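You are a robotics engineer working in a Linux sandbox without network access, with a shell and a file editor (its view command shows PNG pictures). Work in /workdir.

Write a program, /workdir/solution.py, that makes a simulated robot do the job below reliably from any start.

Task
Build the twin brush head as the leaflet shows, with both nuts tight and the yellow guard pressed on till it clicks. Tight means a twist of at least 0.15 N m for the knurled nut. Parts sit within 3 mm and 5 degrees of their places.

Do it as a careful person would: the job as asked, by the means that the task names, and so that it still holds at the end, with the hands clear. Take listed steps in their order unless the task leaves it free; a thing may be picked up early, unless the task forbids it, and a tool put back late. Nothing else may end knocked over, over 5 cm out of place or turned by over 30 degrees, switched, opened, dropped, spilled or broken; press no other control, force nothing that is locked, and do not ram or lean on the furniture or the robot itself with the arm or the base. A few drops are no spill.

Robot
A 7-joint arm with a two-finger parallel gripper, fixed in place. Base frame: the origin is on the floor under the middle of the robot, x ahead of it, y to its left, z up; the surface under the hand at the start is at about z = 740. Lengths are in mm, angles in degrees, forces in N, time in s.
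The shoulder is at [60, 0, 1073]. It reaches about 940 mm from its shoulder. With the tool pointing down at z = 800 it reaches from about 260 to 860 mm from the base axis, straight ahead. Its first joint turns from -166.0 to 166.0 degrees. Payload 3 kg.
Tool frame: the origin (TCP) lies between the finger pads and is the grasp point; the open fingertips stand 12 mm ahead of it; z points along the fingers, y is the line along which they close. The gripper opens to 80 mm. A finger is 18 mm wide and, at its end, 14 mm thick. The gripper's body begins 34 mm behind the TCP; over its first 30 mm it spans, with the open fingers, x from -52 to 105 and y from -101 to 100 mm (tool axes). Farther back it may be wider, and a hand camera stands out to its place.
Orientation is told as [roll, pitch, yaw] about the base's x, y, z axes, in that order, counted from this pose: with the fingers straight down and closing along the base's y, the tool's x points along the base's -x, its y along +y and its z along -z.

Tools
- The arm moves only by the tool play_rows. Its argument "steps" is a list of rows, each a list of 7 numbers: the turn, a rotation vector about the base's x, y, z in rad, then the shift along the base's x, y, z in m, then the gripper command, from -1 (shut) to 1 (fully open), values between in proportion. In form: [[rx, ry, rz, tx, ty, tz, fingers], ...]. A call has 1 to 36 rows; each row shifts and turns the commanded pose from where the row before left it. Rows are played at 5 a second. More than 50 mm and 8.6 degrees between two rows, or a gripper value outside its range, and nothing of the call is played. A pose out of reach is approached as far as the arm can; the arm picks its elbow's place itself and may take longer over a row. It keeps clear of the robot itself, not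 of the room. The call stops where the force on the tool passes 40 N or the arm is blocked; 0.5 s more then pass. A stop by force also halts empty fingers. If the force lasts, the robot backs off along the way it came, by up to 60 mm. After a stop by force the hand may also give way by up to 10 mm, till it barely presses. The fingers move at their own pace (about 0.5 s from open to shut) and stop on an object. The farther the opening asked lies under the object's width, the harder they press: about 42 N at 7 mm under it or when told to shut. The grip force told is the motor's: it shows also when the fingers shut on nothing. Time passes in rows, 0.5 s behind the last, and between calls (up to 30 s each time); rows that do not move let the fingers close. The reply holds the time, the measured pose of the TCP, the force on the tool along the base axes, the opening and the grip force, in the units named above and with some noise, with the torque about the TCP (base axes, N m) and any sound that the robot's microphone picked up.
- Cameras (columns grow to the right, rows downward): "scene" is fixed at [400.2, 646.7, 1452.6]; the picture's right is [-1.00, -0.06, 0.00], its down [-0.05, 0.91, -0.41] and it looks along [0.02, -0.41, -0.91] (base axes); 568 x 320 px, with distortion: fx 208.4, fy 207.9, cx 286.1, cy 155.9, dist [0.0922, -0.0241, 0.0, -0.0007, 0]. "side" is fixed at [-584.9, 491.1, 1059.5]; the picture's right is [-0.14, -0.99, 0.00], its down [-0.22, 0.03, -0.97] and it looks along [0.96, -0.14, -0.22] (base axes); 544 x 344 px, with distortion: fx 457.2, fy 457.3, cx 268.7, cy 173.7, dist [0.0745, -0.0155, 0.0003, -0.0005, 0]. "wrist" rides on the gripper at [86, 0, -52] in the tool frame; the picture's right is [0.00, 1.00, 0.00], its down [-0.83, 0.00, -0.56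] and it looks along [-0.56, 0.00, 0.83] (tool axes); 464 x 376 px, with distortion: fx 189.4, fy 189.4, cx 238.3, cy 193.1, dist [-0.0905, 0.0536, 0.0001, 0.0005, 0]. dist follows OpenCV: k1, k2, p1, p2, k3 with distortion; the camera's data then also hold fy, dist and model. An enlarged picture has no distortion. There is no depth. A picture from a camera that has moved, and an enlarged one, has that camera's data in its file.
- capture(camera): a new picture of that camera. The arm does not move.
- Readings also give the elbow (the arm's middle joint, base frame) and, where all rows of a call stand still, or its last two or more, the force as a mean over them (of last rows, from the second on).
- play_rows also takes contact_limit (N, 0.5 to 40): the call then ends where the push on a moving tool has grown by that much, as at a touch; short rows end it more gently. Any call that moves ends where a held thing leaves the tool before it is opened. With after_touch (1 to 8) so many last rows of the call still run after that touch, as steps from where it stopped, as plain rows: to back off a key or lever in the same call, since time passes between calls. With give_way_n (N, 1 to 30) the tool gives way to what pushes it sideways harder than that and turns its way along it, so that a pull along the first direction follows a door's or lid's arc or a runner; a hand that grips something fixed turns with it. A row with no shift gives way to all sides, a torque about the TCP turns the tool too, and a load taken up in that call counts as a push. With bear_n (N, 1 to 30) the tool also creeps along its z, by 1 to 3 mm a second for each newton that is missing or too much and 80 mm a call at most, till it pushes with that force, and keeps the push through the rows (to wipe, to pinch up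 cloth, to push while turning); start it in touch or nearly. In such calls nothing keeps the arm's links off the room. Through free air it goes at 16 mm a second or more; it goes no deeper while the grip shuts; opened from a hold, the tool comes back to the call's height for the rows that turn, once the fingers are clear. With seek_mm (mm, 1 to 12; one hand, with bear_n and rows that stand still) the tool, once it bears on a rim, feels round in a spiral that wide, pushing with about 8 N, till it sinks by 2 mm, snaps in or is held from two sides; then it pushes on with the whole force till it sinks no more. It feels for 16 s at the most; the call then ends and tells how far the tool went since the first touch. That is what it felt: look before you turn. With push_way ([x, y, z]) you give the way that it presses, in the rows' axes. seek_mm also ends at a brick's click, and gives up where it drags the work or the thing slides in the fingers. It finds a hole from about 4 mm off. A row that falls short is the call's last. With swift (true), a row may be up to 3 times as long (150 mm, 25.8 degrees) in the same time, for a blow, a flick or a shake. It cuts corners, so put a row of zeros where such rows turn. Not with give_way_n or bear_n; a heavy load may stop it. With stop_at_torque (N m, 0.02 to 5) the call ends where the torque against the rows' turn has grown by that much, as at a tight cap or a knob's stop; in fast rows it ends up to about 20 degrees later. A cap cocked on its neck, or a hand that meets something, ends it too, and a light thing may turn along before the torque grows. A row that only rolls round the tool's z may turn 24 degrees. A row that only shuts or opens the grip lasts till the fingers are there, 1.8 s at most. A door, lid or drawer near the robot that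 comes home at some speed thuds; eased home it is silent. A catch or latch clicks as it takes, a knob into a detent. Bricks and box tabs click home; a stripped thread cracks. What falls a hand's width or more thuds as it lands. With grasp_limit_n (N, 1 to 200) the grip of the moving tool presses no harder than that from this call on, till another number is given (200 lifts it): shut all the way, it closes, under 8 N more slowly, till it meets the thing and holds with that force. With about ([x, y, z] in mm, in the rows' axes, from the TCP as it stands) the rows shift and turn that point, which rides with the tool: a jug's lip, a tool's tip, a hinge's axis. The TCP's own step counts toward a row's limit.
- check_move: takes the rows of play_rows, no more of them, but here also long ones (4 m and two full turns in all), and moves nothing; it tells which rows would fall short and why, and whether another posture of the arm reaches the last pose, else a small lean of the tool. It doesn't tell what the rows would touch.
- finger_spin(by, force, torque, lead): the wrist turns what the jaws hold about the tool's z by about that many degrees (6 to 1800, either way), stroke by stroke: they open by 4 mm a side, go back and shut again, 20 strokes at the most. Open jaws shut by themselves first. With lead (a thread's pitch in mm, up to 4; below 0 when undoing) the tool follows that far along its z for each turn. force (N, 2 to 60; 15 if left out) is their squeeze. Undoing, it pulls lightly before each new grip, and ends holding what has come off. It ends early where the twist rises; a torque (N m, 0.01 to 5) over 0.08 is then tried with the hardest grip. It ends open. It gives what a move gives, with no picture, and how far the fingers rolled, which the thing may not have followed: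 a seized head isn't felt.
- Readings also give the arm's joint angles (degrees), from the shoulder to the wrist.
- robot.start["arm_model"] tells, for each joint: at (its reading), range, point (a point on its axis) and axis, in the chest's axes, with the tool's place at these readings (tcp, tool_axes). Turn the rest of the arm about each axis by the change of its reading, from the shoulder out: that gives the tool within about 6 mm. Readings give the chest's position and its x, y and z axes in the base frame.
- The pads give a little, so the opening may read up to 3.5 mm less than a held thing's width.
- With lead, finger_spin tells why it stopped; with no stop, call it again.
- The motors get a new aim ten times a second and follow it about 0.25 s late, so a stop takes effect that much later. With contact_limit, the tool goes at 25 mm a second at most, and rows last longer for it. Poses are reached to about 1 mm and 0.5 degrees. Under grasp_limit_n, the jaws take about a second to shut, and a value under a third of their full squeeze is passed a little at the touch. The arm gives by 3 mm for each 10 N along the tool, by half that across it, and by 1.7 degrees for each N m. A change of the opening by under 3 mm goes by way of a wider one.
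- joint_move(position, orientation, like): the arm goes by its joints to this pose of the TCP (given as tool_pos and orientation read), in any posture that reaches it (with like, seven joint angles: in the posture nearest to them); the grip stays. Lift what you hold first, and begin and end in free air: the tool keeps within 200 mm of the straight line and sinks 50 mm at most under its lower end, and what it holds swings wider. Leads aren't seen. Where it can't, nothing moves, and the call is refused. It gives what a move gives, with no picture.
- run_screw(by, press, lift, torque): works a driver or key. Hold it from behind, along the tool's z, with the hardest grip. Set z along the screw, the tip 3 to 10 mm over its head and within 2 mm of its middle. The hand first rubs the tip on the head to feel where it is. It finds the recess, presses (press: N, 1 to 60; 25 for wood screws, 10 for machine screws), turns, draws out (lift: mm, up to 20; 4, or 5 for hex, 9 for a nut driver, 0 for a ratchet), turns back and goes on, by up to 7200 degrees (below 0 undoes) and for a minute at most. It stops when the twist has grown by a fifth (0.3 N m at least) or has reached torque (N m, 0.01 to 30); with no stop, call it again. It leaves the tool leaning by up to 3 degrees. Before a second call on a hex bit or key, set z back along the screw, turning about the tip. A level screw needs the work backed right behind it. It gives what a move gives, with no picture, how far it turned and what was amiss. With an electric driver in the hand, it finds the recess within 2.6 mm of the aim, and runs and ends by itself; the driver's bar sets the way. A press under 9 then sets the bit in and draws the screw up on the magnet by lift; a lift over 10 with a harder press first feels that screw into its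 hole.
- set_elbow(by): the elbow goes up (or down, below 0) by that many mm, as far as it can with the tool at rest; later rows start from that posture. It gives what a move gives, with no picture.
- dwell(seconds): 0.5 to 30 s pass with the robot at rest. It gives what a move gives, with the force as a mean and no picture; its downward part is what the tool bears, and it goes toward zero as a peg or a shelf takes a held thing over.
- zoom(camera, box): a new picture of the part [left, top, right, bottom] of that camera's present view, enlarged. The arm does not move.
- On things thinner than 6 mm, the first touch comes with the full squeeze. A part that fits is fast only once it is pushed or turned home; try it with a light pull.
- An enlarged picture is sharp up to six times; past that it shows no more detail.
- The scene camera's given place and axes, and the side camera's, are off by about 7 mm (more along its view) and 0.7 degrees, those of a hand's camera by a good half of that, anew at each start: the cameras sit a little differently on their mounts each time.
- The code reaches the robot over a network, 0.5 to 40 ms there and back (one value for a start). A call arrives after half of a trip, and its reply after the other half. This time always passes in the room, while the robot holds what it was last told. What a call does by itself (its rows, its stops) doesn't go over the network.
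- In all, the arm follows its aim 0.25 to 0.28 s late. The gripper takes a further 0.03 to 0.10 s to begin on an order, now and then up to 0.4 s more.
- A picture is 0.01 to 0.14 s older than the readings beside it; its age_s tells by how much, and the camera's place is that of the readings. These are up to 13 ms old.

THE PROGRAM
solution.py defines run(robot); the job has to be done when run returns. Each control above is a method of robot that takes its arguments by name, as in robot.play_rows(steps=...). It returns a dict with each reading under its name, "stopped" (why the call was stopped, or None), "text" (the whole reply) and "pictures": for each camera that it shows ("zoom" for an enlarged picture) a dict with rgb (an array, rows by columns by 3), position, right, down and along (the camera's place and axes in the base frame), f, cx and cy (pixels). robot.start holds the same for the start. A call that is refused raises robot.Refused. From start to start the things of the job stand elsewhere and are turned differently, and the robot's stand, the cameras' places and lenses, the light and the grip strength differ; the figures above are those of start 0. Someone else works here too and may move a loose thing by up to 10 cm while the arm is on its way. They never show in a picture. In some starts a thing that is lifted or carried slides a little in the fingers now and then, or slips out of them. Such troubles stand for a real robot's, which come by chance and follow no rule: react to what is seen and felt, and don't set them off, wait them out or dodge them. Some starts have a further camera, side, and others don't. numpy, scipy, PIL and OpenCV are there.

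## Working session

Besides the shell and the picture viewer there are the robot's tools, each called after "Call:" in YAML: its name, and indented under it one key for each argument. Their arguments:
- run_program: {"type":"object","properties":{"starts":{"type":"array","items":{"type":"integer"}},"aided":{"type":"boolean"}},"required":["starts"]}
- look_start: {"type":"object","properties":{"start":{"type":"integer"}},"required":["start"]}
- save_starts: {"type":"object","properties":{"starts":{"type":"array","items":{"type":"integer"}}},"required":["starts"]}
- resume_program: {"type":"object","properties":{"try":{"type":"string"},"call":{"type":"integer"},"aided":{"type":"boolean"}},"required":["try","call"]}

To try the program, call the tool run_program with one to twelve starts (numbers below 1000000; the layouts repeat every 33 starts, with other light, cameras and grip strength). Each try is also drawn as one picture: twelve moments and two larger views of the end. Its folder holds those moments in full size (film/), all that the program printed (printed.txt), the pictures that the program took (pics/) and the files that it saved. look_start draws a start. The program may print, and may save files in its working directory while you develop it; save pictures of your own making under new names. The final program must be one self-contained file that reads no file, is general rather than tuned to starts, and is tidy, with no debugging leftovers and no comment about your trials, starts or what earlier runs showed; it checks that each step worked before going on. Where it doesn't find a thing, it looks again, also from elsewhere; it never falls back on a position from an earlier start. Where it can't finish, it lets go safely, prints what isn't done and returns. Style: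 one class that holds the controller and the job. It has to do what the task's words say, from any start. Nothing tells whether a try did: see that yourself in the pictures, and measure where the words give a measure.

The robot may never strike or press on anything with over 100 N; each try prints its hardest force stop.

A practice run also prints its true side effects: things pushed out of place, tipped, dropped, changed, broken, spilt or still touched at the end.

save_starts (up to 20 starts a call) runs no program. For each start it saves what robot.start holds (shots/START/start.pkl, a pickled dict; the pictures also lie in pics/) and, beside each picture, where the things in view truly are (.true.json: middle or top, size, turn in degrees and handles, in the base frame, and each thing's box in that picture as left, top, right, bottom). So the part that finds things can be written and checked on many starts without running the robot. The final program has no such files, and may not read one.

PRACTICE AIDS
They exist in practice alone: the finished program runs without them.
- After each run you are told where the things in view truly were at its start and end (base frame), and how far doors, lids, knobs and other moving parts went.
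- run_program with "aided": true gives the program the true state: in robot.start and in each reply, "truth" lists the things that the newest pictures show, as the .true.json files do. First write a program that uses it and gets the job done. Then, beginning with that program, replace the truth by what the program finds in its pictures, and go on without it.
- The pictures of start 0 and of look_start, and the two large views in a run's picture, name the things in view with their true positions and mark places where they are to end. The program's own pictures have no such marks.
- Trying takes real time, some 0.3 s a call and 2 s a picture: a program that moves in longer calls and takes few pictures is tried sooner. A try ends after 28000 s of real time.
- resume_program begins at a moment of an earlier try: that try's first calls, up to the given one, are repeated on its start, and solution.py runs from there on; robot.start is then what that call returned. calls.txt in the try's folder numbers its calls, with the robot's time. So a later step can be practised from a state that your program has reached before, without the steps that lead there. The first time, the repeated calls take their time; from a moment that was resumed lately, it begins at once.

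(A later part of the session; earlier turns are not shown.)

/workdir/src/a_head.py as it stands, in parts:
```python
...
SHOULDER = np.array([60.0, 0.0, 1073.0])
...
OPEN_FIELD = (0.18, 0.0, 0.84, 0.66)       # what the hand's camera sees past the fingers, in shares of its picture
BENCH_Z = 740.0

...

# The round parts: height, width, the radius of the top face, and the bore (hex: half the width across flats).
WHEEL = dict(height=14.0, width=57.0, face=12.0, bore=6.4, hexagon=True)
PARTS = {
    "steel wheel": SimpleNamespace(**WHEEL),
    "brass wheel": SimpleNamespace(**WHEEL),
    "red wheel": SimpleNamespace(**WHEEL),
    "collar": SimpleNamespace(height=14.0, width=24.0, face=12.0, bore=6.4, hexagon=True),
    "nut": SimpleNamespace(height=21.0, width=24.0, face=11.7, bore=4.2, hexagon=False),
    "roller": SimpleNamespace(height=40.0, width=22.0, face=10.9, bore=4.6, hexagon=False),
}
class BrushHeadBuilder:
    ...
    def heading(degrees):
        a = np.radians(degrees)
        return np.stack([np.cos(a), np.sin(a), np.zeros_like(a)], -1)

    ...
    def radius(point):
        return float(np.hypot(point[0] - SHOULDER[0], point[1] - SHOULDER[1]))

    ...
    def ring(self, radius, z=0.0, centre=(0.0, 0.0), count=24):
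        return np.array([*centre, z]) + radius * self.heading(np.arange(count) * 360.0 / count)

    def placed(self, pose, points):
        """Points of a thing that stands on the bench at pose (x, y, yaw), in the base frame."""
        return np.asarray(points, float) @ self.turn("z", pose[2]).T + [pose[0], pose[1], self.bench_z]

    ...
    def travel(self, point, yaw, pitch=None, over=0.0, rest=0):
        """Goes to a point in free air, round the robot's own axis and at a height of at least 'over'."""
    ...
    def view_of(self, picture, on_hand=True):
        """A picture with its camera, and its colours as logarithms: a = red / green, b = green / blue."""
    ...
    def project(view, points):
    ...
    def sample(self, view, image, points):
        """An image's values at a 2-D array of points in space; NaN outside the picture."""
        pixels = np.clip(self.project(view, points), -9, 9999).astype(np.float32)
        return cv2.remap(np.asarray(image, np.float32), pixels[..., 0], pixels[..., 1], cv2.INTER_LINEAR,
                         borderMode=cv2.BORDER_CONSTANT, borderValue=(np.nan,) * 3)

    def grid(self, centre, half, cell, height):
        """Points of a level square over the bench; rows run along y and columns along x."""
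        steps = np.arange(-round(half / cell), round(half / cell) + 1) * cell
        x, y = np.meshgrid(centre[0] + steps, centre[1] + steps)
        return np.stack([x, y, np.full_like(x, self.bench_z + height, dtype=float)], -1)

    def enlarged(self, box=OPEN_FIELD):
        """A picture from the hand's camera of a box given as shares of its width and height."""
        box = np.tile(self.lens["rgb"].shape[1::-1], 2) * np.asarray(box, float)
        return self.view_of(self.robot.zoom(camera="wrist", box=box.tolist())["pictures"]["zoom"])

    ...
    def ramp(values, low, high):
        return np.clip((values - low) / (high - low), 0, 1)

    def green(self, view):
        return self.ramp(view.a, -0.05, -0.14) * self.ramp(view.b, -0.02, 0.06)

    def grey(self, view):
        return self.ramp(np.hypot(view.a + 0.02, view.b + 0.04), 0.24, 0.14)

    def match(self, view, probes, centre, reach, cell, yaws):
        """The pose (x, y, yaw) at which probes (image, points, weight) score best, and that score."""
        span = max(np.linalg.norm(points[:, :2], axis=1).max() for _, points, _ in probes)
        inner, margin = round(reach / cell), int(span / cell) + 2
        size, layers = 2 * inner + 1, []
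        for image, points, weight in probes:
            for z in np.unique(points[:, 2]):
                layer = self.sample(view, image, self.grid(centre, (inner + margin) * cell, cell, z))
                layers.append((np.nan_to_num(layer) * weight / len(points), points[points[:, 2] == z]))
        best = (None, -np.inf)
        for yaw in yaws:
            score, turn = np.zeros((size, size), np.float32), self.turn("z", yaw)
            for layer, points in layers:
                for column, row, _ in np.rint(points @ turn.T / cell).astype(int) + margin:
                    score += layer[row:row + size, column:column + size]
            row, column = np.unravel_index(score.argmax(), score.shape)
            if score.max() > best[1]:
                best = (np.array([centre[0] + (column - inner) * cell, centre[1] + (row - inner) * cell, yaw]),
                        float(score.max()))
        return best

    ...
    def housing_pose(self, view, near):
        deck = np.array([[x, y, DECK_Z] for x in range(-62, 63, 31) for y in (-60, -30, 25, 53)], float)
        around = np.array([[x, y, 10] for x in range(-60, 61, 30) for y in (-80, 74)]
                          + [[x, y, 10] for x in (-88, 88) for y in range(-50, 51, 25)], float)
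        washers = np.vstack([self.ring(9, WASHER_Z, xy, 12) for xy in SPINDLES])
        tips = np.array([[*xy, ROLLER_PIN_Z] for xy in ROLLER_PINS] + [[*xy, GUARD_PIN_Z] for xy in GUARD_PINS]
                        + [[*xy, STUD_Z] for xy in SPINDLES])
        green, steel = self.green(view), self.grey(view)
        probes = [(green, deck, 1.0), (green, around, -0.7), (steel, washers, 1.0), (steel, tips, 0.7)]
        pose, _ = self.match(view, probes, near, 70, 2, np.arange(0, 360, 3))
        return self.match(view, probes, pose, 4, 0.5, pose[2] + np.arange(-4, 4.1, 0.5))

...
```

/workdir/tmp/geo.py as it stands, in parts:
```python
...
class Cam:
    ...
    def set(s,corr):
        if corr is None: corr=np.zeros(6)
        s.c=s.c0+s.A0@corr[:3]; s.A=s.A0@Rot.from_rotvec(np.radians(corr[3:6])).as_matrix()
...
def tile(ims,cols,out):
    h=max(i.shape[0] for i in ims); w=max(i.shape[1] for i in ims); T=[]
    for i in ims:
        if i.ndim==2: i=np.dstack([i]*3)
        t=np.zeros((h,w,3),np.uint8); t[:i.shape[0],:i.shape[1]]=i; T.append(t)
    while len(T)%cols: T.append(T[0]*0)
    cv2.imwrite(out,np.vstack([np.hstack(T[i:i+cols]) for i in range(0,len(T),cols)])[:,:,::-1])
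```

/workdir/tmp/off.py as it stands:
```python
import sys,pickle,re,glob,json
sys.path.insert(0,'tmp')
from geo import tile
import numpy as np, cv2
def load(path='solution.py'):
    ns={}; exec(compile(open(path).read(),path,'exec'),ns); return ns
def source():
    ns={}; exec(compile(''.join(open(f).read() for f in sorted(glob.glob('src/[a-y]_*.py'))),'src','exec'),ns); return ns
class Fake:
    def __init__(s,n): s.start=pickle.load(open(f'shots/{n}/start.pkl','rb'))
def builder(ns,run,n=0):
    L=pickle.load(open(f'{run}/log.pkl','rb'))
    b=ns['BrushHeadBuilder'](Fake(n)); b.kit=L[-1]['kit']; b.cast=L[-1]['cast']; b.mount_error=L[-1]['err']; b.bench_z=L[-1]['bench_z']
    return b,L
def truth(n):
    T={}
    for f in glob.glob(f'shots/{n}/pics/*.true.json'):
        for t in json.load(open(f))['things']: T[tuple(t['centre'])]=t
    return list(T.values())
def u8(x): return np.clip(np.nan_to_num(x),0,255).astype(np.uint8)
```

View /workdir/tmp/v.png

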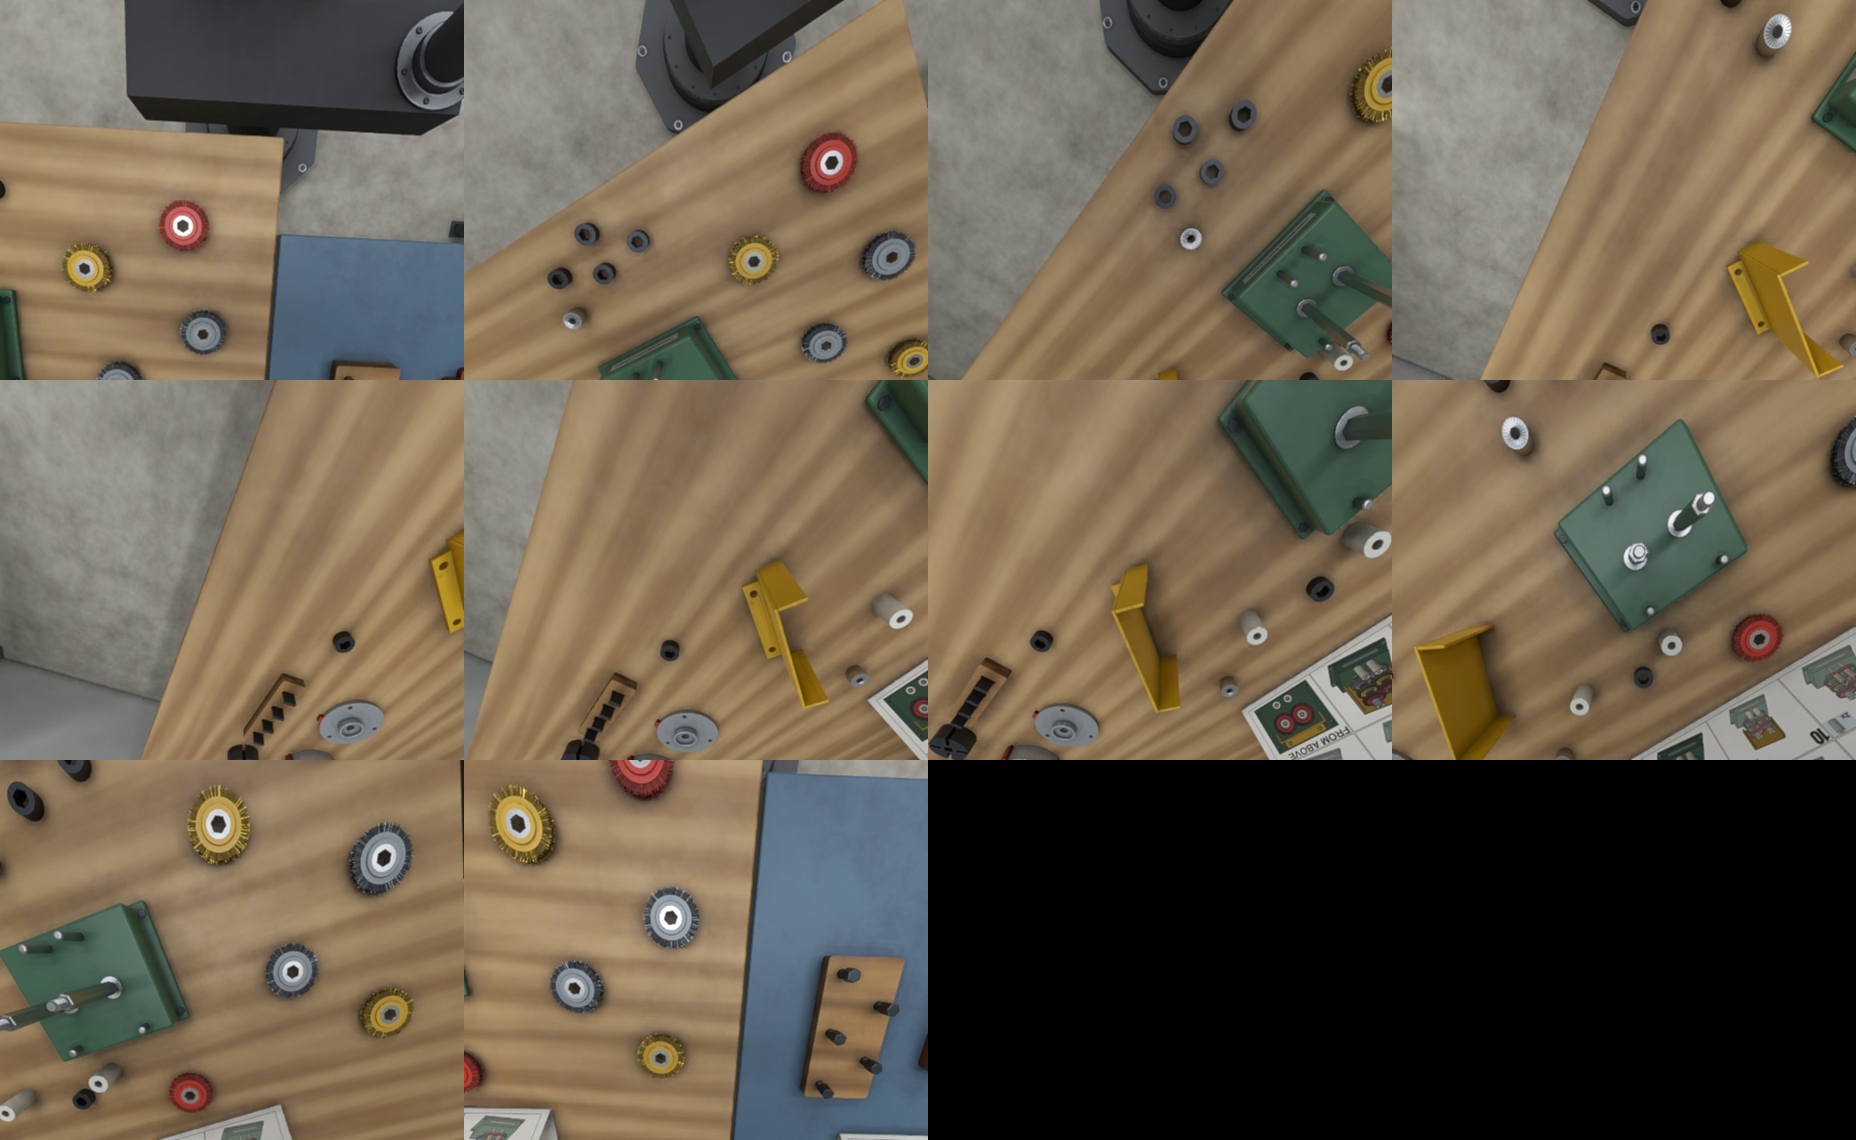

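```bash
cd /workdir && cat > tmp/t5.py <<'E'
import sys; sys.path.insert(0,'tmp')
from off import *
np.set_printoptions(suppress=True,precision=2,linewidth=160)
ns=source()
from collections import defaultdict
S=defaultdict(list)
for n in (3,6,9,10,12,14):
    b,L=builder(ns,f'runs/010_start{n}',n)
    V=[b.view_of(l['pic']) for l in L if l['tag']=='survey']
    T=truth(n)
    cnt=[]
    for t in T:
        c=t['centre']; h=t['size'][2]; k=0
        for v in V:
            im=np.dstack([v.a,v.b,v.light])
            rs=(2,9.5,17,25,33) if 'wheel' in t['name'] else (2,9,17)
            s=[b.sample(v,im,b.ring(r,b.bench_z+h,c[:2])[None])[0] for r in rs]
            if np.isnan(s).any(): continue
            k+=1
            for r,x in zip(rs,s): S[t['name'],r].append(np.median(x,0))
        cnt.append(k)
    print(n,cnt,b.cast)
for k in sorted(S):
    x=np.array(S[k]); print(k,'a',np.percentile(x[:,0],[3,50,97]),'b',np.percentile(x[:,1],[3,50,97]),'l',np.percentile(x[:,2],[3,50,97]))
b,L=builder(ns,f'runs/010_start3',3)
V=[b.view_of(l['pic']) for l in L if l['tag']=='survey']
def st(v,x0,y0,x1,y1):
    return [np.percentile(q[y0:y1,x0:x1],[1,50,99]) for q in (v.a,v.b,v.light)]
print('blue',st(V[0],300,260,440,350)); print('floor',st(V[3],10,10,100,200)); print('wood',st(V[5],130,20,350,150)); print('wood',st(V[0],10,140,150,230));print('guard',st(V[7],45,290,80,350))
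E
python3 tmp/t5.py
```

```text
3 [3, 2, 4, 2, 4, 4, 2, 3, 2, 2, 2, 3, 3, 3, 2, 4] (np.float32(-0.015944898), np.float32(0.003163308))
6 [2, 2, 2, 3, 2, 2, 2, 4, 3, 3, 4, 3, 4, 4, 4, 2] (np.float32(0.021832049), np.float32(0.022719353))
9 [4, 5, 2, 2, 4, 3, 2, 4, 3, 3, 2, 4, 1, 3, 2, 2] (np.float32(-0.042767704), np.float32(-0.021335632))
10 [2, 4, 4, 4, 2, 4, 2, 2, 4, 2, 2, 3, 2, 2, 3, 4] (np.float32(0.042447627), np.float32(0.057376355))
12 [4, 3, 3, 2, 3, 3, 3, 4, 2, 2, 3, 3, 2, 3, 3, 3] (np.float32(0.03518492), np.float32(0.063871354))
14 [2, 2, 3, 2, 3, 2, 5, 2, 3, 2, 2, 2, 3, 2, 2, 3] (np.float32(0.07782179), np.float32(0.084521025))
('brass wire wheel', 2) a [0.03 0.15 0.19] b [0.03 0.17 0.43] l [-1.1  -0.91 -0.6 ]
('brass wire wheel', 9.5) a [-0.03  0.01  0.05] b [-0.03  0.02  0.13] l [0.04 0.36 0.69]
('brass wire wheel', 17) a [0.18 0.2  0.22] b [0.58 0.75 0.91] l [-0.13 -0.    0.15]
('brass wire wheel', 25) a [0.19 0.21 0.22] b [0.55 0.61 0.68] l [-0.57 -0.45 -0.29]
('brass wire wheel', 33) a [0.18 0.19 0.21] b [0.2  0.26 0.3 ] l [-0.28 -0.15 -0.01]
('guide roller', 2) a [0.   0.02 0.08] b [0.02 0.06 0.13] l [-1.01 -0.48 -0.27]
('guide roller', 9) a [0.   0.01 0.02] b [0.01 0.02 0.04] l [0.38 0.5  0.59]
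('guide roller', 17) a [0.17 0.19 0.21] b [0.22 0.27 0.3 ] l [-0.26 -0.05  0.04]
('knurled nut', 2) a [-0.04  0.03  0.12] b [-0.06  0.02  0.09] l [-1.44 -0.81 -0.57]
('knurled nut', 9) a [-0.02 -0.01  0.02] b [-0.04 -0.02  0.03] l [-0.01  0.29  0.68]
('knurled nut', 17) a [0.17 0.2  0.22] b [0.22 0.27 0.3 ] l [-0.29 -0.13  0.01]
('red nylon wheel', 2) a [0.08 0.17 0.39] b [0.05 0.15 0.27] l [-1.2  -0.91 -0.58]
('red nylon wheel', 9.5) a [-0.02  0.07  0.18] b [-0.05 -0.02  0.01] l [0.02 0.47 0.74]
('red nylon wheel', 17) a [0.67 0.9  1.05] b [0.01 0.07 0.15] l [-0.5  -0.3  -0.08]
('red nylon wheel', 25) a [0.68 0.72 0.74] b [0.06 0.1  0.15] l [-0.74 -0.62 -0.54]
('red nylon wheel', 33) a [0.17 0.2  0.23] b [0.2  0.25 0.29] l [-0.3  -0.11 -0.02]
('spacer collar', 2) a [-0.05  0.15  0.21] b [-0.13  0.15  0.27] l [-2.3  -1.28 -0.49]
('spacer collar', 9) a [-0.05 -0.02  0.02] b [-0.1  -0.07 -0.02] l [-0.86 -0.6  -0.06]
('spacer collar', 17) a [0.16 0.2  0.22] b [0.19 0.26 0.3 ] l [-0.31 -0.15  0.04]
('steel wire wheel', 2) a [-0.01  0.12  0.16] b [-0.01  0.13  0.18] l [-1.08 -0.91 -0.61]
('steel wire wheel', 9.5) a [-0.03 -0.02  0.01] b [-0.05 -0.03 -0.01] l [0.01 0.19 0.7 ]
('steel wire wheel', 17) a [-0.05 -0.04 -0.04] b [-0.07 -0.06 -0.05] l [-0.03  0.05  0.19]
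('steel wire wheel', 25) a [-0.03 -0.01  0.02] b [-0.07 -0.04 -0.01] l [-0.66 -0.55 -0.39]
('steel wire wheel', 33) a [0.16 0.19 0.21] b [0.19 0.26 0.29] l [-0.26 -0.17 -0.04]
blue [array([-0.23, -0.2 , -0.17]), array([-0.19, -0.18, -0.16]), array([-0.29, -0.21, -0.14])]
floor [array([0.02, 0.03, 0.04]), array([0.04, 0.05, 0.07]), array([0.09, 0.23, 0.32])]
wood [array([0.16, 0.19, 0.22]), array([0.23, 0.25, 0.29]), array([-0.14, -0.  ,  0.17])]
wood [array([0.16, 0.18, 0.23]), array([0.24, 0.27, 0.32]), array([-0.08,  0.07,  0.17])]
guard [array([0.22, 0.32, 0.34]), array([0.42, 1.51, 1.63]), array([-0.78, -0.7 ,  0.01])]
```

```bash
cd /workdir && python3 - <<'E'
s=open('src/a_head.py').read()
s=s.replace('''        return self.ramp(np.hypot(view.a + 0.02, view.b + 0.04), 0.24, 0.14)
''','''        return self.ramp(np.hypot(view.a + 0.02, view.b + 0.04), 0.24, 0.14)

    def red(self, view):
        return self.ramp(view.a, 0.4, 0.55) * self.ramp(view.b, 0.4, 0.25)

    def yellow(self, view):
        return self.ramp(view.b, 0.38, 0.52) * self.ramp(view.a, 0.55, 0.42)

    def bare(self, view):
        """Where a picture shows the wooden bench or the blue table beside it."""
        wood = self.ramp(np.hypot(view.a - 0.19, (view.b - 0.27) / 1.5), 0.11, 0.06)
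        blue = self.ramp(np.hypot(view.a + 0.2, view.b + 0.18), 0.11, 0.06)
        return np.maximum(wood, blue) * self.ramp(view.light, -0.9, -0.65)
''')
s=s.replace('''WHEEL = dict(height=14.0, width=57.0, face=12.0, bore=6.4, hexagon=True)''','''WHEEL = dict(count=2, height=14.0, width=57.0, face=12.0, bore=6.4, hexagon=True)''')
s=s.replace('SimpleNamespace(height=14.0, width=24.0','SimpleNamespace(count=6, height=14.0, width=24.0').replace('SimpleNamespace(height=21','SimpleNamespace(count=2, height=21').replace('SimpleNamespace(height=40','SimpleNamespace(count=2, height=40')
open('src/a_head.py','w').write(s)
E
cat > src/e_survey.py <<'E'

    # ------------------------------------------------------------------ the bench

    def likeness(self, view, kind, centre, half):
        """For each cell of a square of the bench, how much a view looks as if such a part stood there (0 to 1)."""
        part, grey = PARTS[kind], self.grey(view)
        paint = {"steel wheel": grey * self.ramp(view.light, -0.5, -0.25),
                 "brass wheel": self.yellow(view),
                 "red wheel": self.red(view),
                 "collar": grey * self.ramp(view.light, 0.15, -0.25),
                 "nut": grey * self.ramp(view.light, -0.4, -0.05),
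                 "roller": grey * self.ramp(view.light, 0.0, 0.25)}[kind]
        layers = self.sample(view, np.dstack([paint, grey, view.light, self.bare(view)]),
                             self.grid(centre, half, CELL, part.height))
        paint, grey, light, bare = np.moveaxis(np.nan_to_num(layers), 2, 0)
        away = np.hypot(*self.grid((0, 0), part.width / 2 + 8, CELL, 0)[..., :2].T)

        def band(layer, inner, outer):
            kernel = ((away >= inner) & (away <= outer)).astype(np.float32)
            return cv2.filter2D(np.ascontiguousarray(layer), -1, kernel / kernel.sum())

        face = (part.bore + 1.3, part.face - 0.7)
        score = self.ramp(band(bare, part.width / 2 + 3, part.width / 2 + 8), 0.1, 0.45)
        if kind != "collar":
            score *= self.ramp(band(light, *face) - band(light, 0, part.bore - 1), 0.1, 0.8)
        if "wheel" in kind:
            return (score * band(paint, 14, 20.5) ** 2 * band(grey, *face)
                    * self.ramp(band(light, 14, 20.5) - band(light, 23.5, 27), 0.0, 0.2))
        return score * band(paint, *face) ** 2 * (1 - 0.3 * band(paint, part.face + 1.5, part.face + 4.5))

    def look_down_on(self, target):
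        """A wide picture of the bench round a point, from as nearly above it as the arm reaches."""
        bearing = self.bearing(target)
        distance = np.clip(self.radius(target) + 55, 420, 700)
        pitch = 16 - np.degrees(np.arctan2(self.radius(target) + 68 - distance, 320))
        point = SHOULDER + distance * self.heading(bearing)
        self.travel([point[0], point[1], self.bench_z + 255], bearing, float(np.clip(pitch, -5, 35)), rest=2)
        return self.enlarged()

    def survey_views(self, offset=0.0):
        spots = [(x, -190) for x in range(-340, 500, 195)] + [(x, 20) for x in range(440, -400, -195)]
        return [self.look_down_on(self.placed(self.kit, [x + offset, y + offset / 2, 0])) for x, y in spots]

    def parts_in(self, views):
        """The loose parts that two or more views agree on, likeliest first: (score, kind, place)."""
        centre, half = self.placed(self.kit, [40, -75, 0]), 620
        points, found = self.grid(centre, half, CELL, 0), []
        for kind in PARTS:
            scores = np.sort([self.likeness(view, kind, centre, half) for view in views], 0)
            score = np.sqrt(np.maximum(scores[-1] * scores[-2], 0))
            peaks = (score > 0.1) & (score == cv2.dilate(score, np.ones((11, 11))))
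            found += [(value, kind, place) for value, place in zip(score[peaks], points[peaks])]
        parts = []
        for value, kind, place in sorted(found, key=lambda part: -part[0]):
            if all(np.linalg.norm(place - other) > (PARTS[kind].width + PARTS[name].width) / 2 - 4 for _, name, other in parts):
                parts.append((value, kind, place))
        return parts
E
sed -i 's/^BENCH_Z = 740.0$/BENCH_Z = 740.0\nCELL = 2.0                                 # of the maps in which parts are sought/' src/a_head.py
cat > tmp/t6.py <<'E'
import sys,time; sys.path.insert(0,'tmp')
from off import *
np.set_printoptions(suppress=True,precision=2,linewidth=160)
ns=source()
NAME={'steel wire wheel':'steel wheel','brass wire wheel':'brass wheel','red nylon wheel':'red wheel','spacer collar':'collar','guide roller':'roller','knurled nut':'nut'}
for run in sys.argv[1:]:
    n=int(run.split('start')[1])
    b,L=builder(ns,run,n%33)
    V=[b.view_of(l['pic']) for l in L if l['tag']=='survey']
    T=truth(n%33); t0=time.time()
    P=b.parts_in(V)
    good=[];bad=[];seen=set()
    for v,k,p in P:
        m=[i for i,t in enumerate(T) if NAME[t['name']]==k and np.hypot(*(p[:2]-t['centre'][:2]))<5]
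        if m: good.append(f'{k[:2]}{v:.2f}'); seen.add(m[0])
        else: bad.append((k,round(float(v),2),p[:2].round().tolist()))
    print(n,f'{time.time()-t0:.1f}s',' '.join(good[-6:]),'| BAD',bad,'| MISS',[(t['name'],t['centre']) for i,t in enumerate(T) if i not in seen])
E
python3 tmp/t6.py runs/010_*
```

```text
10 8.6s re0.92 ro0.91 co0.90 br0.87 br0.82 re0.56 | BAD [('collar', 0.38, [518.0, -764.0]), ('collar', 0.35, [400.0, -830.0]), ('collar', 0.29, [438.0, -822.0]), ('collar', 0.17, [484.0, 220.0]), ('collar', 0.17, [416.0, 218.0]), ('nut', 0.14, [512.0, -630.0]), ('nut', 0.13, [524.0, -698.0]), ('collar', 0.13, [392.0, 218.0]), ('collar', 0.13, [370.0, 218.0]), ('nut', 0.13, [576.0, -654.0]), ('collar', 0.12, [244.0, -294.0]), ('collar', 0.11, [244.0, -94.0])] | MISS []
12 8.5s co0.90 co0.89 co0.88 ro0.87 re0.87 re0.83 | BAD [('collar', 0.35, [390.0, 611.0]), ('collar', 0.32, [486.0, -417.0]), ('collar', 0.27, [448.0, -417.0]), ('collar', 0.18, [634.0, 647.0]), ('collar', 0.16, [294.0, -99.0]), ('collar', 0.15, [292.0, 45.0]), ('collar', 0.14, [606.0, 673.0]), ('collar', 0.14, [658.0, 613.0]), ('collar', 0.13, [292.0, -187.0]), ('collar', 0.12, [466.0, -399.0]), ('collar', 0.12, [582.0, 733.0]), ('collar', 0.12, [292.0, -43.0]), ('collar', 0.12, [292.0, -1.0]), ('collar', 0.11, [564.0, 691.0]), ('steel wheel', 0.1, [738.0, 223.0])] | MISS []
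14 8.9s re0.89 nu0.88 co0.84 br0.83 co0.77 re0.55 | BAD [('collar', 0.51, [-92.0, 713.0]), ('collar', 0.38, [-188.0, 813.0]), ('collar', 0.27, [708.0, 47.0]), ('collar', 0.16, [678.0, 29.0]), ('collar', 0.15, [296.0, 183.0]), ('collar', 0.12, [390.0, 89.0]), ('collar', 0.12, [-26.0, 885.0]), ('collar', 0.12, [268.0, 487.0]), ('collar', 0.11, [238.0, 519.0])] | MISS []
3 9.2s co0.90 br0.90 re0.84 nu0.63 br0.58 re0.52 | BAD [('collar', 0.39, [957.0, 514.0]), ('collar', 0.32, [-19.0, 362.0]), ('collar', 0.27, [1041.0, 400.0]), ('collar', 0.24, [973.0, 408.0]), ('collar', 0.21, [895.0, 240.0]), ('collar', 0.2, [103.0, 242.0]), ('collar', 0.18, [943.0, 412.0]), ('collar', 0.18, [133.0, 242.0]), ('collar', 0.15, [923.0, 242.0]), ('collar', 0.15, [-19.0, 424.0]), ('collar', 0.14, [893.0, 412.0]), ('collar', 0.13, [-19.0, 522.0]), ('collar', 0.12, [-97.0, 510.0]), ('collar', 0.12, [873.0, 410.0]), ('collar', 0.12, [-19.0, 470.0]), ('collar', 0.12, [825.0, 512.0]), ('collar', 0.11, [61.0, 240.0]), ('collar', 0.11, [171.0, 242.0]), ('collar', 0.11, [757.0, 238.0]), ('collar', 0.1, [401.0, 434.0])] | MISS []
6 8.7s co0.92 co0.91 re0.91 br0.88 re0.82 br0.80 | BAD [('collar', 0.43, [605.0, 56.0]), ('collar', 0.39, [-91.0, -724.0]), ('collar', 0.38, [641.0, 90.0]), ('collar', 0.36, [663.0, 112.0]), ('collar', 0.27, [59.0, -772.0]), ('nut', 0.25, [69.0, -822.0]), ('collar', 0.2, [157.0, -254.0]), ('collar', 0.15, [771.0, -108.0]), ('collar', 0.15, [263.0, -148.0]), ('collar', 0.14, [667.0, -10.0]), ('collar', 0.14, [-51.0, -734.0]), ('collar', 0.13, [629.0, 34.0]), ('collar', 0.11, [49.0, -364.0])] | MISS []
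9 8.5s re0.84 br0.75 ro0.72 nu0.70 br0.64 co0.54 | BAD [('collar', 0.59, [14.0, 535.0]), ('collar', 0.45, [-36.0, 585.0]), ('collar', 0.37, [792.0, -161.0]), ('nut', 0.35, [892.0, -3.0]), ('collar', 0.22, [188.0, 223.0]), ('collar', 0.2, [294.0, 117.0]), ('collar', 0.19, [154.0, 257.0]), ('collar', 0.18, [92.0, 317.0]), ('collar', 0.15, [318.0, 93.0]), ('collar', 0.13, [64.0, 345.0]), ('nut', 0.12, [794.0, 13.0]), ('collar', 0.12, [802.0, -121.0]), ('nut', 0.11, [738.0, 57.0]), ('nut', 0.11, [800.0, 81.0]), ('steel wheel', 0.11, [490.0, 599.0]), ('collar', 0.1, [40.0, 369.0]), ('collar', 0.1, [844.0, -11.0])] | MISS []
```

```bash
cd /workdir && python3 - <<'E'
s=open('src/a_head.py').read()
a=s.index('    def match(self'); b=s.index('        best = (None, -np.inf)')
s=s[:a]+'''    def seen(self, views, colour, points):
        """What each view shows of a colour at a 2-D array of points, masked where they are out of sight."""
        return np.ma.masked_invalid([self.sample(view, colour(view), points) for view in views])

    def match(self, views, probes, centre, reach, cell, yaws):
        """The pose (x, y, yaw) at which probes (colour, points, weight) score best, and that score."""
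        span = max(np.linalg.norm(points[:, :2], axis=1).max() for _, points, _ in probes)
        inner, margin = round(reach / cell), int(span / cell) + 2
        size, layers = 2 * inner + 1, []
        for colour, points, weight in probes:
            for z in np.unique(points[:, 2]):
                layer = self.seen(views, colour, self.grid(centre, (inner + margin) * cell, cell, z)).mean(0).filled(0)
                layers.append((layer * weight / len(points), points[points[:, 2] == z]))
'''+s[b:]
s=s.replace('''        green, steel = self.green(view), self.grey(view)
        probes = [(green, deck, 1.0), (green, around, -0.7), (steel, washers, 1.0), (steel, tips, 0.7)]
        pose, _ = self.match(view, probes, near, 70, 2, np.arange(0, 360, 3))
        return self.match(view, probes, pose, 4, 0.5, pose[2] + np.arange(-4, 4.1, 0.5))''','''        probes = [(self.green, deck, 1.0), (self.green, around, -0.7), (self.grey, washers, 1.0), (self.grey, tips, 0.7)]
        pose, _ = self.match([view], probes, near, 70, 2, np.arange(0, 360, 3))
        return self.match([view], probes, pose, 4, 0.5, pose[2] + np.arange(-4, 4.1, 0.5))''')
s=s.replace('''    def bare(self''','''    def deep_yellow(self, view):
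        return self.yellow(view) * self.ramp(view.b, 0.9, 1.15)

    def bare(self''')
s=s.replace('''# The round parts''','''# The guard, from the bench between its two holes, with y toward its flange.
FLANGE_Z, FLANGE_HALF, HOLE_RADIUS = 8.0, (52.0, 9.0), 4.4
PLATE_Y, PLATE_HALF, PLATE_Z, WING_Y = -10.5, 60.3, 95.4, -36.0

# The round parts''')
open('src/a_head.py','w').write(s)
s=open('src/e_survey.py').read()
s=s.replace('''        score = self.ramp(band(bare, part.width / 2 + 3, part.width / 2 + 8), 0.1, 0.45)
        if kind != "collar":
            score *= self.ramp(band(light, *face) - band(light, 0, part.bore - 1), 0.1, 0.8)
''','''        score = (self.ramp(band(bare, part.width / 2 + 3, part.width / 2 + 8), 0.1, 0.7 if kind == "collar" else 0.45)
                 * self.ramp(band(light, *face) - band(light, 0, part.bore - 1), 0.0, 0.3 if kind == "collar" else 0.7))
''')
s+='''
    def guard_points(self):
        """Points on the guard's plate, wings and flange."""
        wall = ([[x, PLATE_Y] for x in np.linspace(-PLATE_HALF, PLATE_HALF, 9)]
                + [[x, y] for x in (-PLATE_HALF, PLATE_HALF) for y in (WING_Y + 12, WING_Y + 1.5)])
        return np.array([[*xy, z] for xy in wall for z in (FLANGE_Z - 2, 50, PLATE_Z - 2)]
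                        + [[x, FLANGE_HALF[1] - 1.5, FLANGE_Z - 2] for x in np.linspace(-50, 50, 9)])

    def guard_pose(self, views, near, reach):
        probes = [(self.yellow, self.guard_points(), 1.0)]
        pose, _ = self.match(views, probes, near, reach, 2, np.arange(0, 360, 3))
        return self.match(views, probes, pose, 5, 1, pose[2] + np.arange(-4, 4.1, 1))

    def guard_in(self, views):
        points = self.grid(self.placed(self.kit, [40, -75, 0]), 620, 5, 50)
        seen = self.seen(views, self.deep_yellow, points)
        heap = cv2.GaussianBlur(seen.min(0).filled(0) * np.minimum(seen.count(0), 2), (0, 0), 5)
        return self.guard_pose(views, points[np.unravel_index(heap.argmax(), heap.shape)], 90)
'''
open('src/e_survey.py','w').write(s)
s=open('tmp/t6.py').read()
s+='''    g,sc=b.guard_in(V); print('   guard',g,sc,'r',b.radius(g))
    for v in V:
        px=b.project(v,b.placed(g,b.guard_points()))
        if (px>0).all() and (px<[464,380]).all():
            im=u8(v.rgb).copy()
            for p in px: cv2.circle(im,tuple(np.rint(p).astype(int).tolist()),1,(255,0,255),-1)
            c=np.clip(px.mean(0).astype(int),100,[364,280]); IM.append(im[c[1]-100:c[1]+100,c[0]-100:c[0]+100])
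tile(IM,6,'tmp/v.png')
'''
s=s.replace("for run in","IM=[]\nfor run in").replace("else: bad","elif v>0.2: bad")
open('tmp/t6.py','w').write(s)
E
python3 tmp/t6.py runs/010_*
```

```text
10 9.6s ro0.91 co0.88 co0.88 br0.87 br0.82 re0.56 | BAD [('nut', 0.21, [512.0, -630.0]), ('nut', 0.2, [524.0, -698.0])] | MISS []
   guard [ 460.22 -378.89  216.  ] 0.9999995827674866 r 551.1206400103156
12 11.3s br0.90 co0.90 co0.89 co0.88 re0.87 re0.83 | BAD [] | MISS []
   guard [436.58 229.64 248.  ] 0.9931468367576599 r 441.07299857906173
14 10.8s re0.89 nu0.88 co0.84 br0.83 co0.77 re0.56 | BAD [] | MISS []
   guard [419.9  426.42 310.  ] 0.9928856492042542 r 558.001599307398
3 9.9s br0.90 co0.87 re0.84 nu0.75 br0.58 re0.52 | BAD [] | MISS []
   guard [648.8  502.94 239.  ] 0.9999995827674866 r 774.361389938321
6 9.6s co0.92 co0.91 re0.91 br0.88 re0.82 br0.80 | BAD [('nut', 0.32, [69.0, -822.0])] | MISS []
   guard [ 414.98 -758.24  242.  ] 0.7473141551017761 r 837.2245735044974
9 9.5s re0.84 nu0.77 br0.75 ro0.72 br0.64 co0.54 | BAD [('nut', 0.41, [892.0, -3.0])] | MISS []
   guard [646.32 185.78 257.  ] 0.9999995827674866 r 615.0507461929251
```

View /workdir/tmp/v.png

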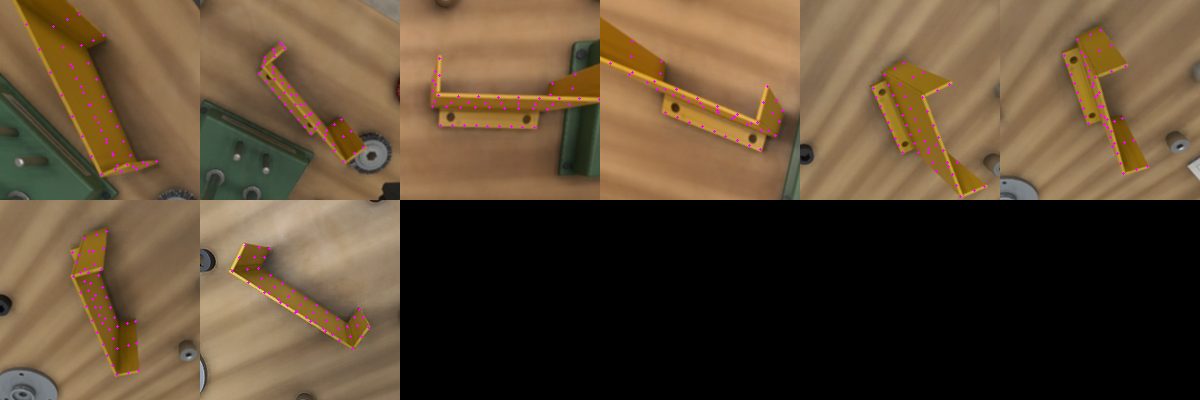

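```bash
cd /workdir && cat > tmp/t7.py <<'E'
import sys,time; sys.path.insert(0,'tmp')
from off import *
np.set_printoptions(suppress=True,precision=0,linewidth=160)
ns=source()
IM=[]
for n in range(20):
    f=Fake(n); b=ns['BrushHeadBuilder'](f)
    V=[b.view_of(p,k=='wrist') for k,p in f.start['pictures'].items() if k=='scene']
    b.kit=np.array([400.,0,0]); 
    pts=b.grid((400,0),900,5,50)
    seen=b.seen(V,b.deep_yellow,pts); heap=cv2.GaussianBlur(seen.min(0).filled(0),(0,0),5)
    g,sc=b.guard_pose(V,pts[np.unravel_index(heap.argmax(),heap.shape)],90)
    print(n,g,round(sc,2),'r',round(b.radius(g)),'rel yaw',round((g[2]-b.bearing(g))%360))
b,L=builder(ns,'runs/010_start6',6)
tile([cv2.resize(l['pic']['rgb'],None,fx=.6,fy=.6,interpolation=cv2.INTER_AREA) for l in L if l['tag']=='survey'],5,'tmp/v.png')
E
python3 tmp/t7.py
```

```text
0 [564. 385. 209.] 0.94 r 634 rel yaw 172
1 [664. 346. 336.] 0.92 r 696 rel yaw 306
2 [465. 400.  11.] 0.91 r 569 rel yaw 326
3 [643. 507. 239.] 1.0 r 773 rel yaw 198
4 [592. 110.  89.] 1.0 r 543 rel yaw 77
5 [ 802. -265.  263.] 1.0 r 788 rel yaw 283
6 [ 408. -741.  243.] 0.43 r 819 rel yaw 308
7 [ 365. -704.  226.] 0.91 r 767 rel yaw 293
8 [524. 565. 122.] 0.99 r 731 rel yaw 71
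9 [650. 182. 257.] 0.99 r 617 rel yaw 240
10 [ 453. -389.  216.] 1.0 r 553 rel yaw 261
11 [739. -98. 335.] 0.99 r 686 rel yaw 343
12 [430. 234. 251.] 0.96 r 438 rel yaw 219
13 [540. 438. 173.] 0.99 r 650 rel yaw 131
14 [429. 421. 310.] 0.98 r 560 rel yaw 261
15 [627. 315. 150.] 0.99 r 649 rel yaw 121
16 [ 556. -512.  200.] 1.0 r 713 rel yaw 246
17 [763. 465. 198.] 0.99 r 843 rel yaw 165
18 [651. 315. 142.] 0.97 r 670 rel yaw 114
19 [ 439. -119.  295.] 0.99 r 397 rel yaw 312
```

View /workdir/tmp/v.png

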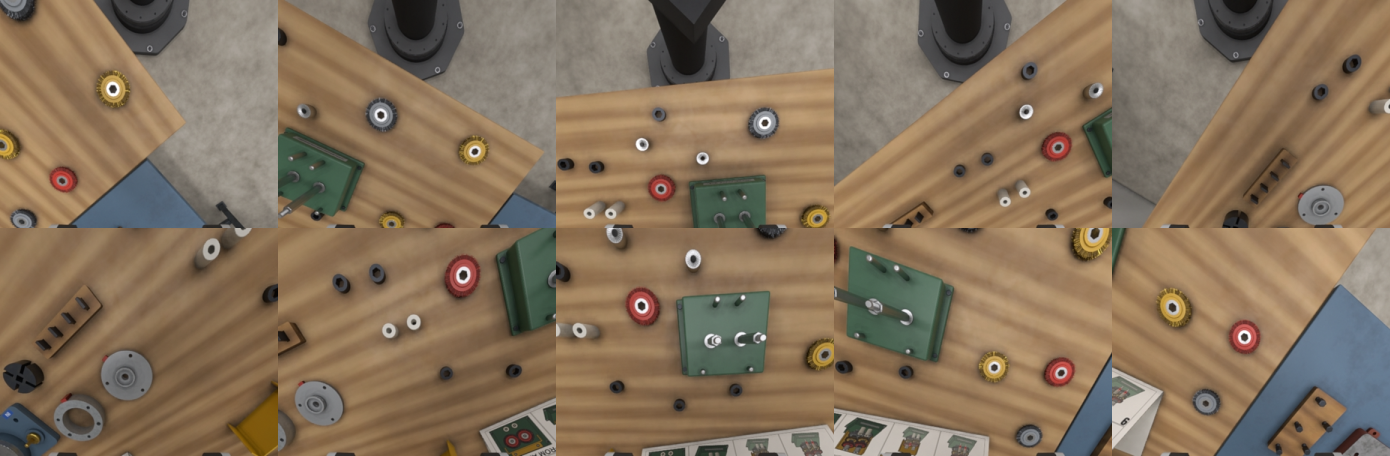

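```bash
cd /workdir && python3 - <<'E'
import pickle
s=pickle.load(open('shots/0/start.pkl','rb'))
for j in s['arm_model']['joints'] if 'joints' in s['arm_model'] else [s['arm_model']]: print(j)
print(s.keys())
E
grep -h "force on\|sound\|heard" -r runs/009_start0/printed.txt | head -3; cat tmp/t3.py | head -40
```

```text
{'at': [19.53, -14.42, 0.29, 142.2, 0.09, 52.22, 19.76], 'range': [[-164.0, 164.0], [-99.0, 99.0], [-164.0, 164.0], [6.0, 174.0], [-164.0, 164.0], [-33.0, 179.0], [-209.0, 119.0]], 'point': [[60.0, 0.0, 0.0], [60.0, 0.0, 0.0], [-14.2, -26.3, 306.0], [61.0, 0.8, 326.6], [394.1, 120.6, 156.5], [394.1, 120.6, 156.5], [476.9, 150.4, 49.5]], 'axis': [[0.0, 0.0, 1.0], [-0.3344, 0.9424, 0.0], [-0.2347, -0.0833, 0.9685], [-0.3391, 0.9408, -0.0013], [0.7438, 0.2672, -0.6127], [-0.3382, 0.9411, -0.0001], [-0.0001, -0.0001, -1.0]], 'slides': [False, False, False, False, False, False, False], 'tcp': [476.9, 150.4, -50.5], 'tool_axes': [[-1.0, 0.0, 0.0001], [0.0, 1.0, -0.0001], [-0.0001, -0.0001, -1.0]]}
dict_keys(['stopped', 'text', 'time', 'tool_pos', 'orientation', 'force', 'moment', 'finger_gap', 'grip_force', 'joint angles', 'elbow', 'chest position', 'chest axes', 'pictures', 'arm_model'])
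touch t 37.8 p [329.5, 524.9, 891.4] o [0.1, 0.2, 45.6] F [-0.5, 0.1, 0.7] M [0.0, 0.01, 0.0] gap 0.1 32.2 STOP stopped in row 15: the force on the tool changed by as much as was asked; the commanded pose now lies on the row's line, as far along as the tool got
touch t 44.7 p [364.8, 492.0, 891.5] o [0.0, -0.1, 44.8] F [-0.1, -0.1, 0.3] M [0.0, 0.01, -0.02] gap 0.1 32.4 STOP stopped in row 16: the force on the tool changed by as much as was asked; the commanded pose now lies on the row's line, as far along as the tool got
touch t 51.9 p [255.4, 416.8, 752.5] o [-0.3, 0.0, 45.2] F [0.1, -0.2, 1.0] M [0.0, 0.0, 0.0] gap 0.1 32.2 STOP stopped in row 12: the force on the tool changed by as much as was asked; the commanded pose now lies on the row's line, as far along as the tool got
import sys,time; sys.path.insert(0,'tmp')
from off import *
from scipy.optimize import least_squares
ns=source(); np.set_printoptions(suppress=True,linewidth=200,precision=2)
b,L=builder(ns,sys.argv[1]); ims=[]
for l in L:
    if l['tag'][:4] not in('tabl','hand'): continue
    kind=[k for k in ns['PARTS'] if k.split()[0] in l['tag']][0]; P=ns['PARTS'][kind]
    b.reading=l['reading']; v=b.view_of(l['pic']); t=time.time(); yaw=b.reading['orientation'][2]
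    if l['tag'][0]=='t': c=np.r_[b.pos[:2],740+P.height]; sl=np.array([.3,.3,.3])
    else: c=b.pos+[0,0,{14:-1,21:3,40:4}[P.height]]; sl=np.array([3,1,5.])
    m,A,q=b.fit_face(v,kind,c,b.turn('z',yaw),5,sl)
    pts,N=b.outline(kind); W=m+pts@A.T
    f,s=b.edges(v,np.log(v.rgb+8),W,N@A.T,np.cross(A[:,2],N@A.T),.5,False)
    e=least_squares(lambda x:f(m+(pts+np.repeat(x,48)[:,None]*N)@A.T),[0,0],loss='cauchy',f_scale=.05).x
    print(l['tag'],m,(m-b.pos)@b.axes,ns['Rotation'].from_matrix(A).as_euler('xyz',degrees=True),round(q,2),'dr',e,round(time.time()-t,2))
    im=u8((v.rgb/255)**.6*255)
    for u in b.project(v,W): cv2.circle(im,tuple(np.rint(u).astype(int)),1,(255,0,0),-1)
    ims.append(im)
tile(ims,4,'tmp/a.png')
```

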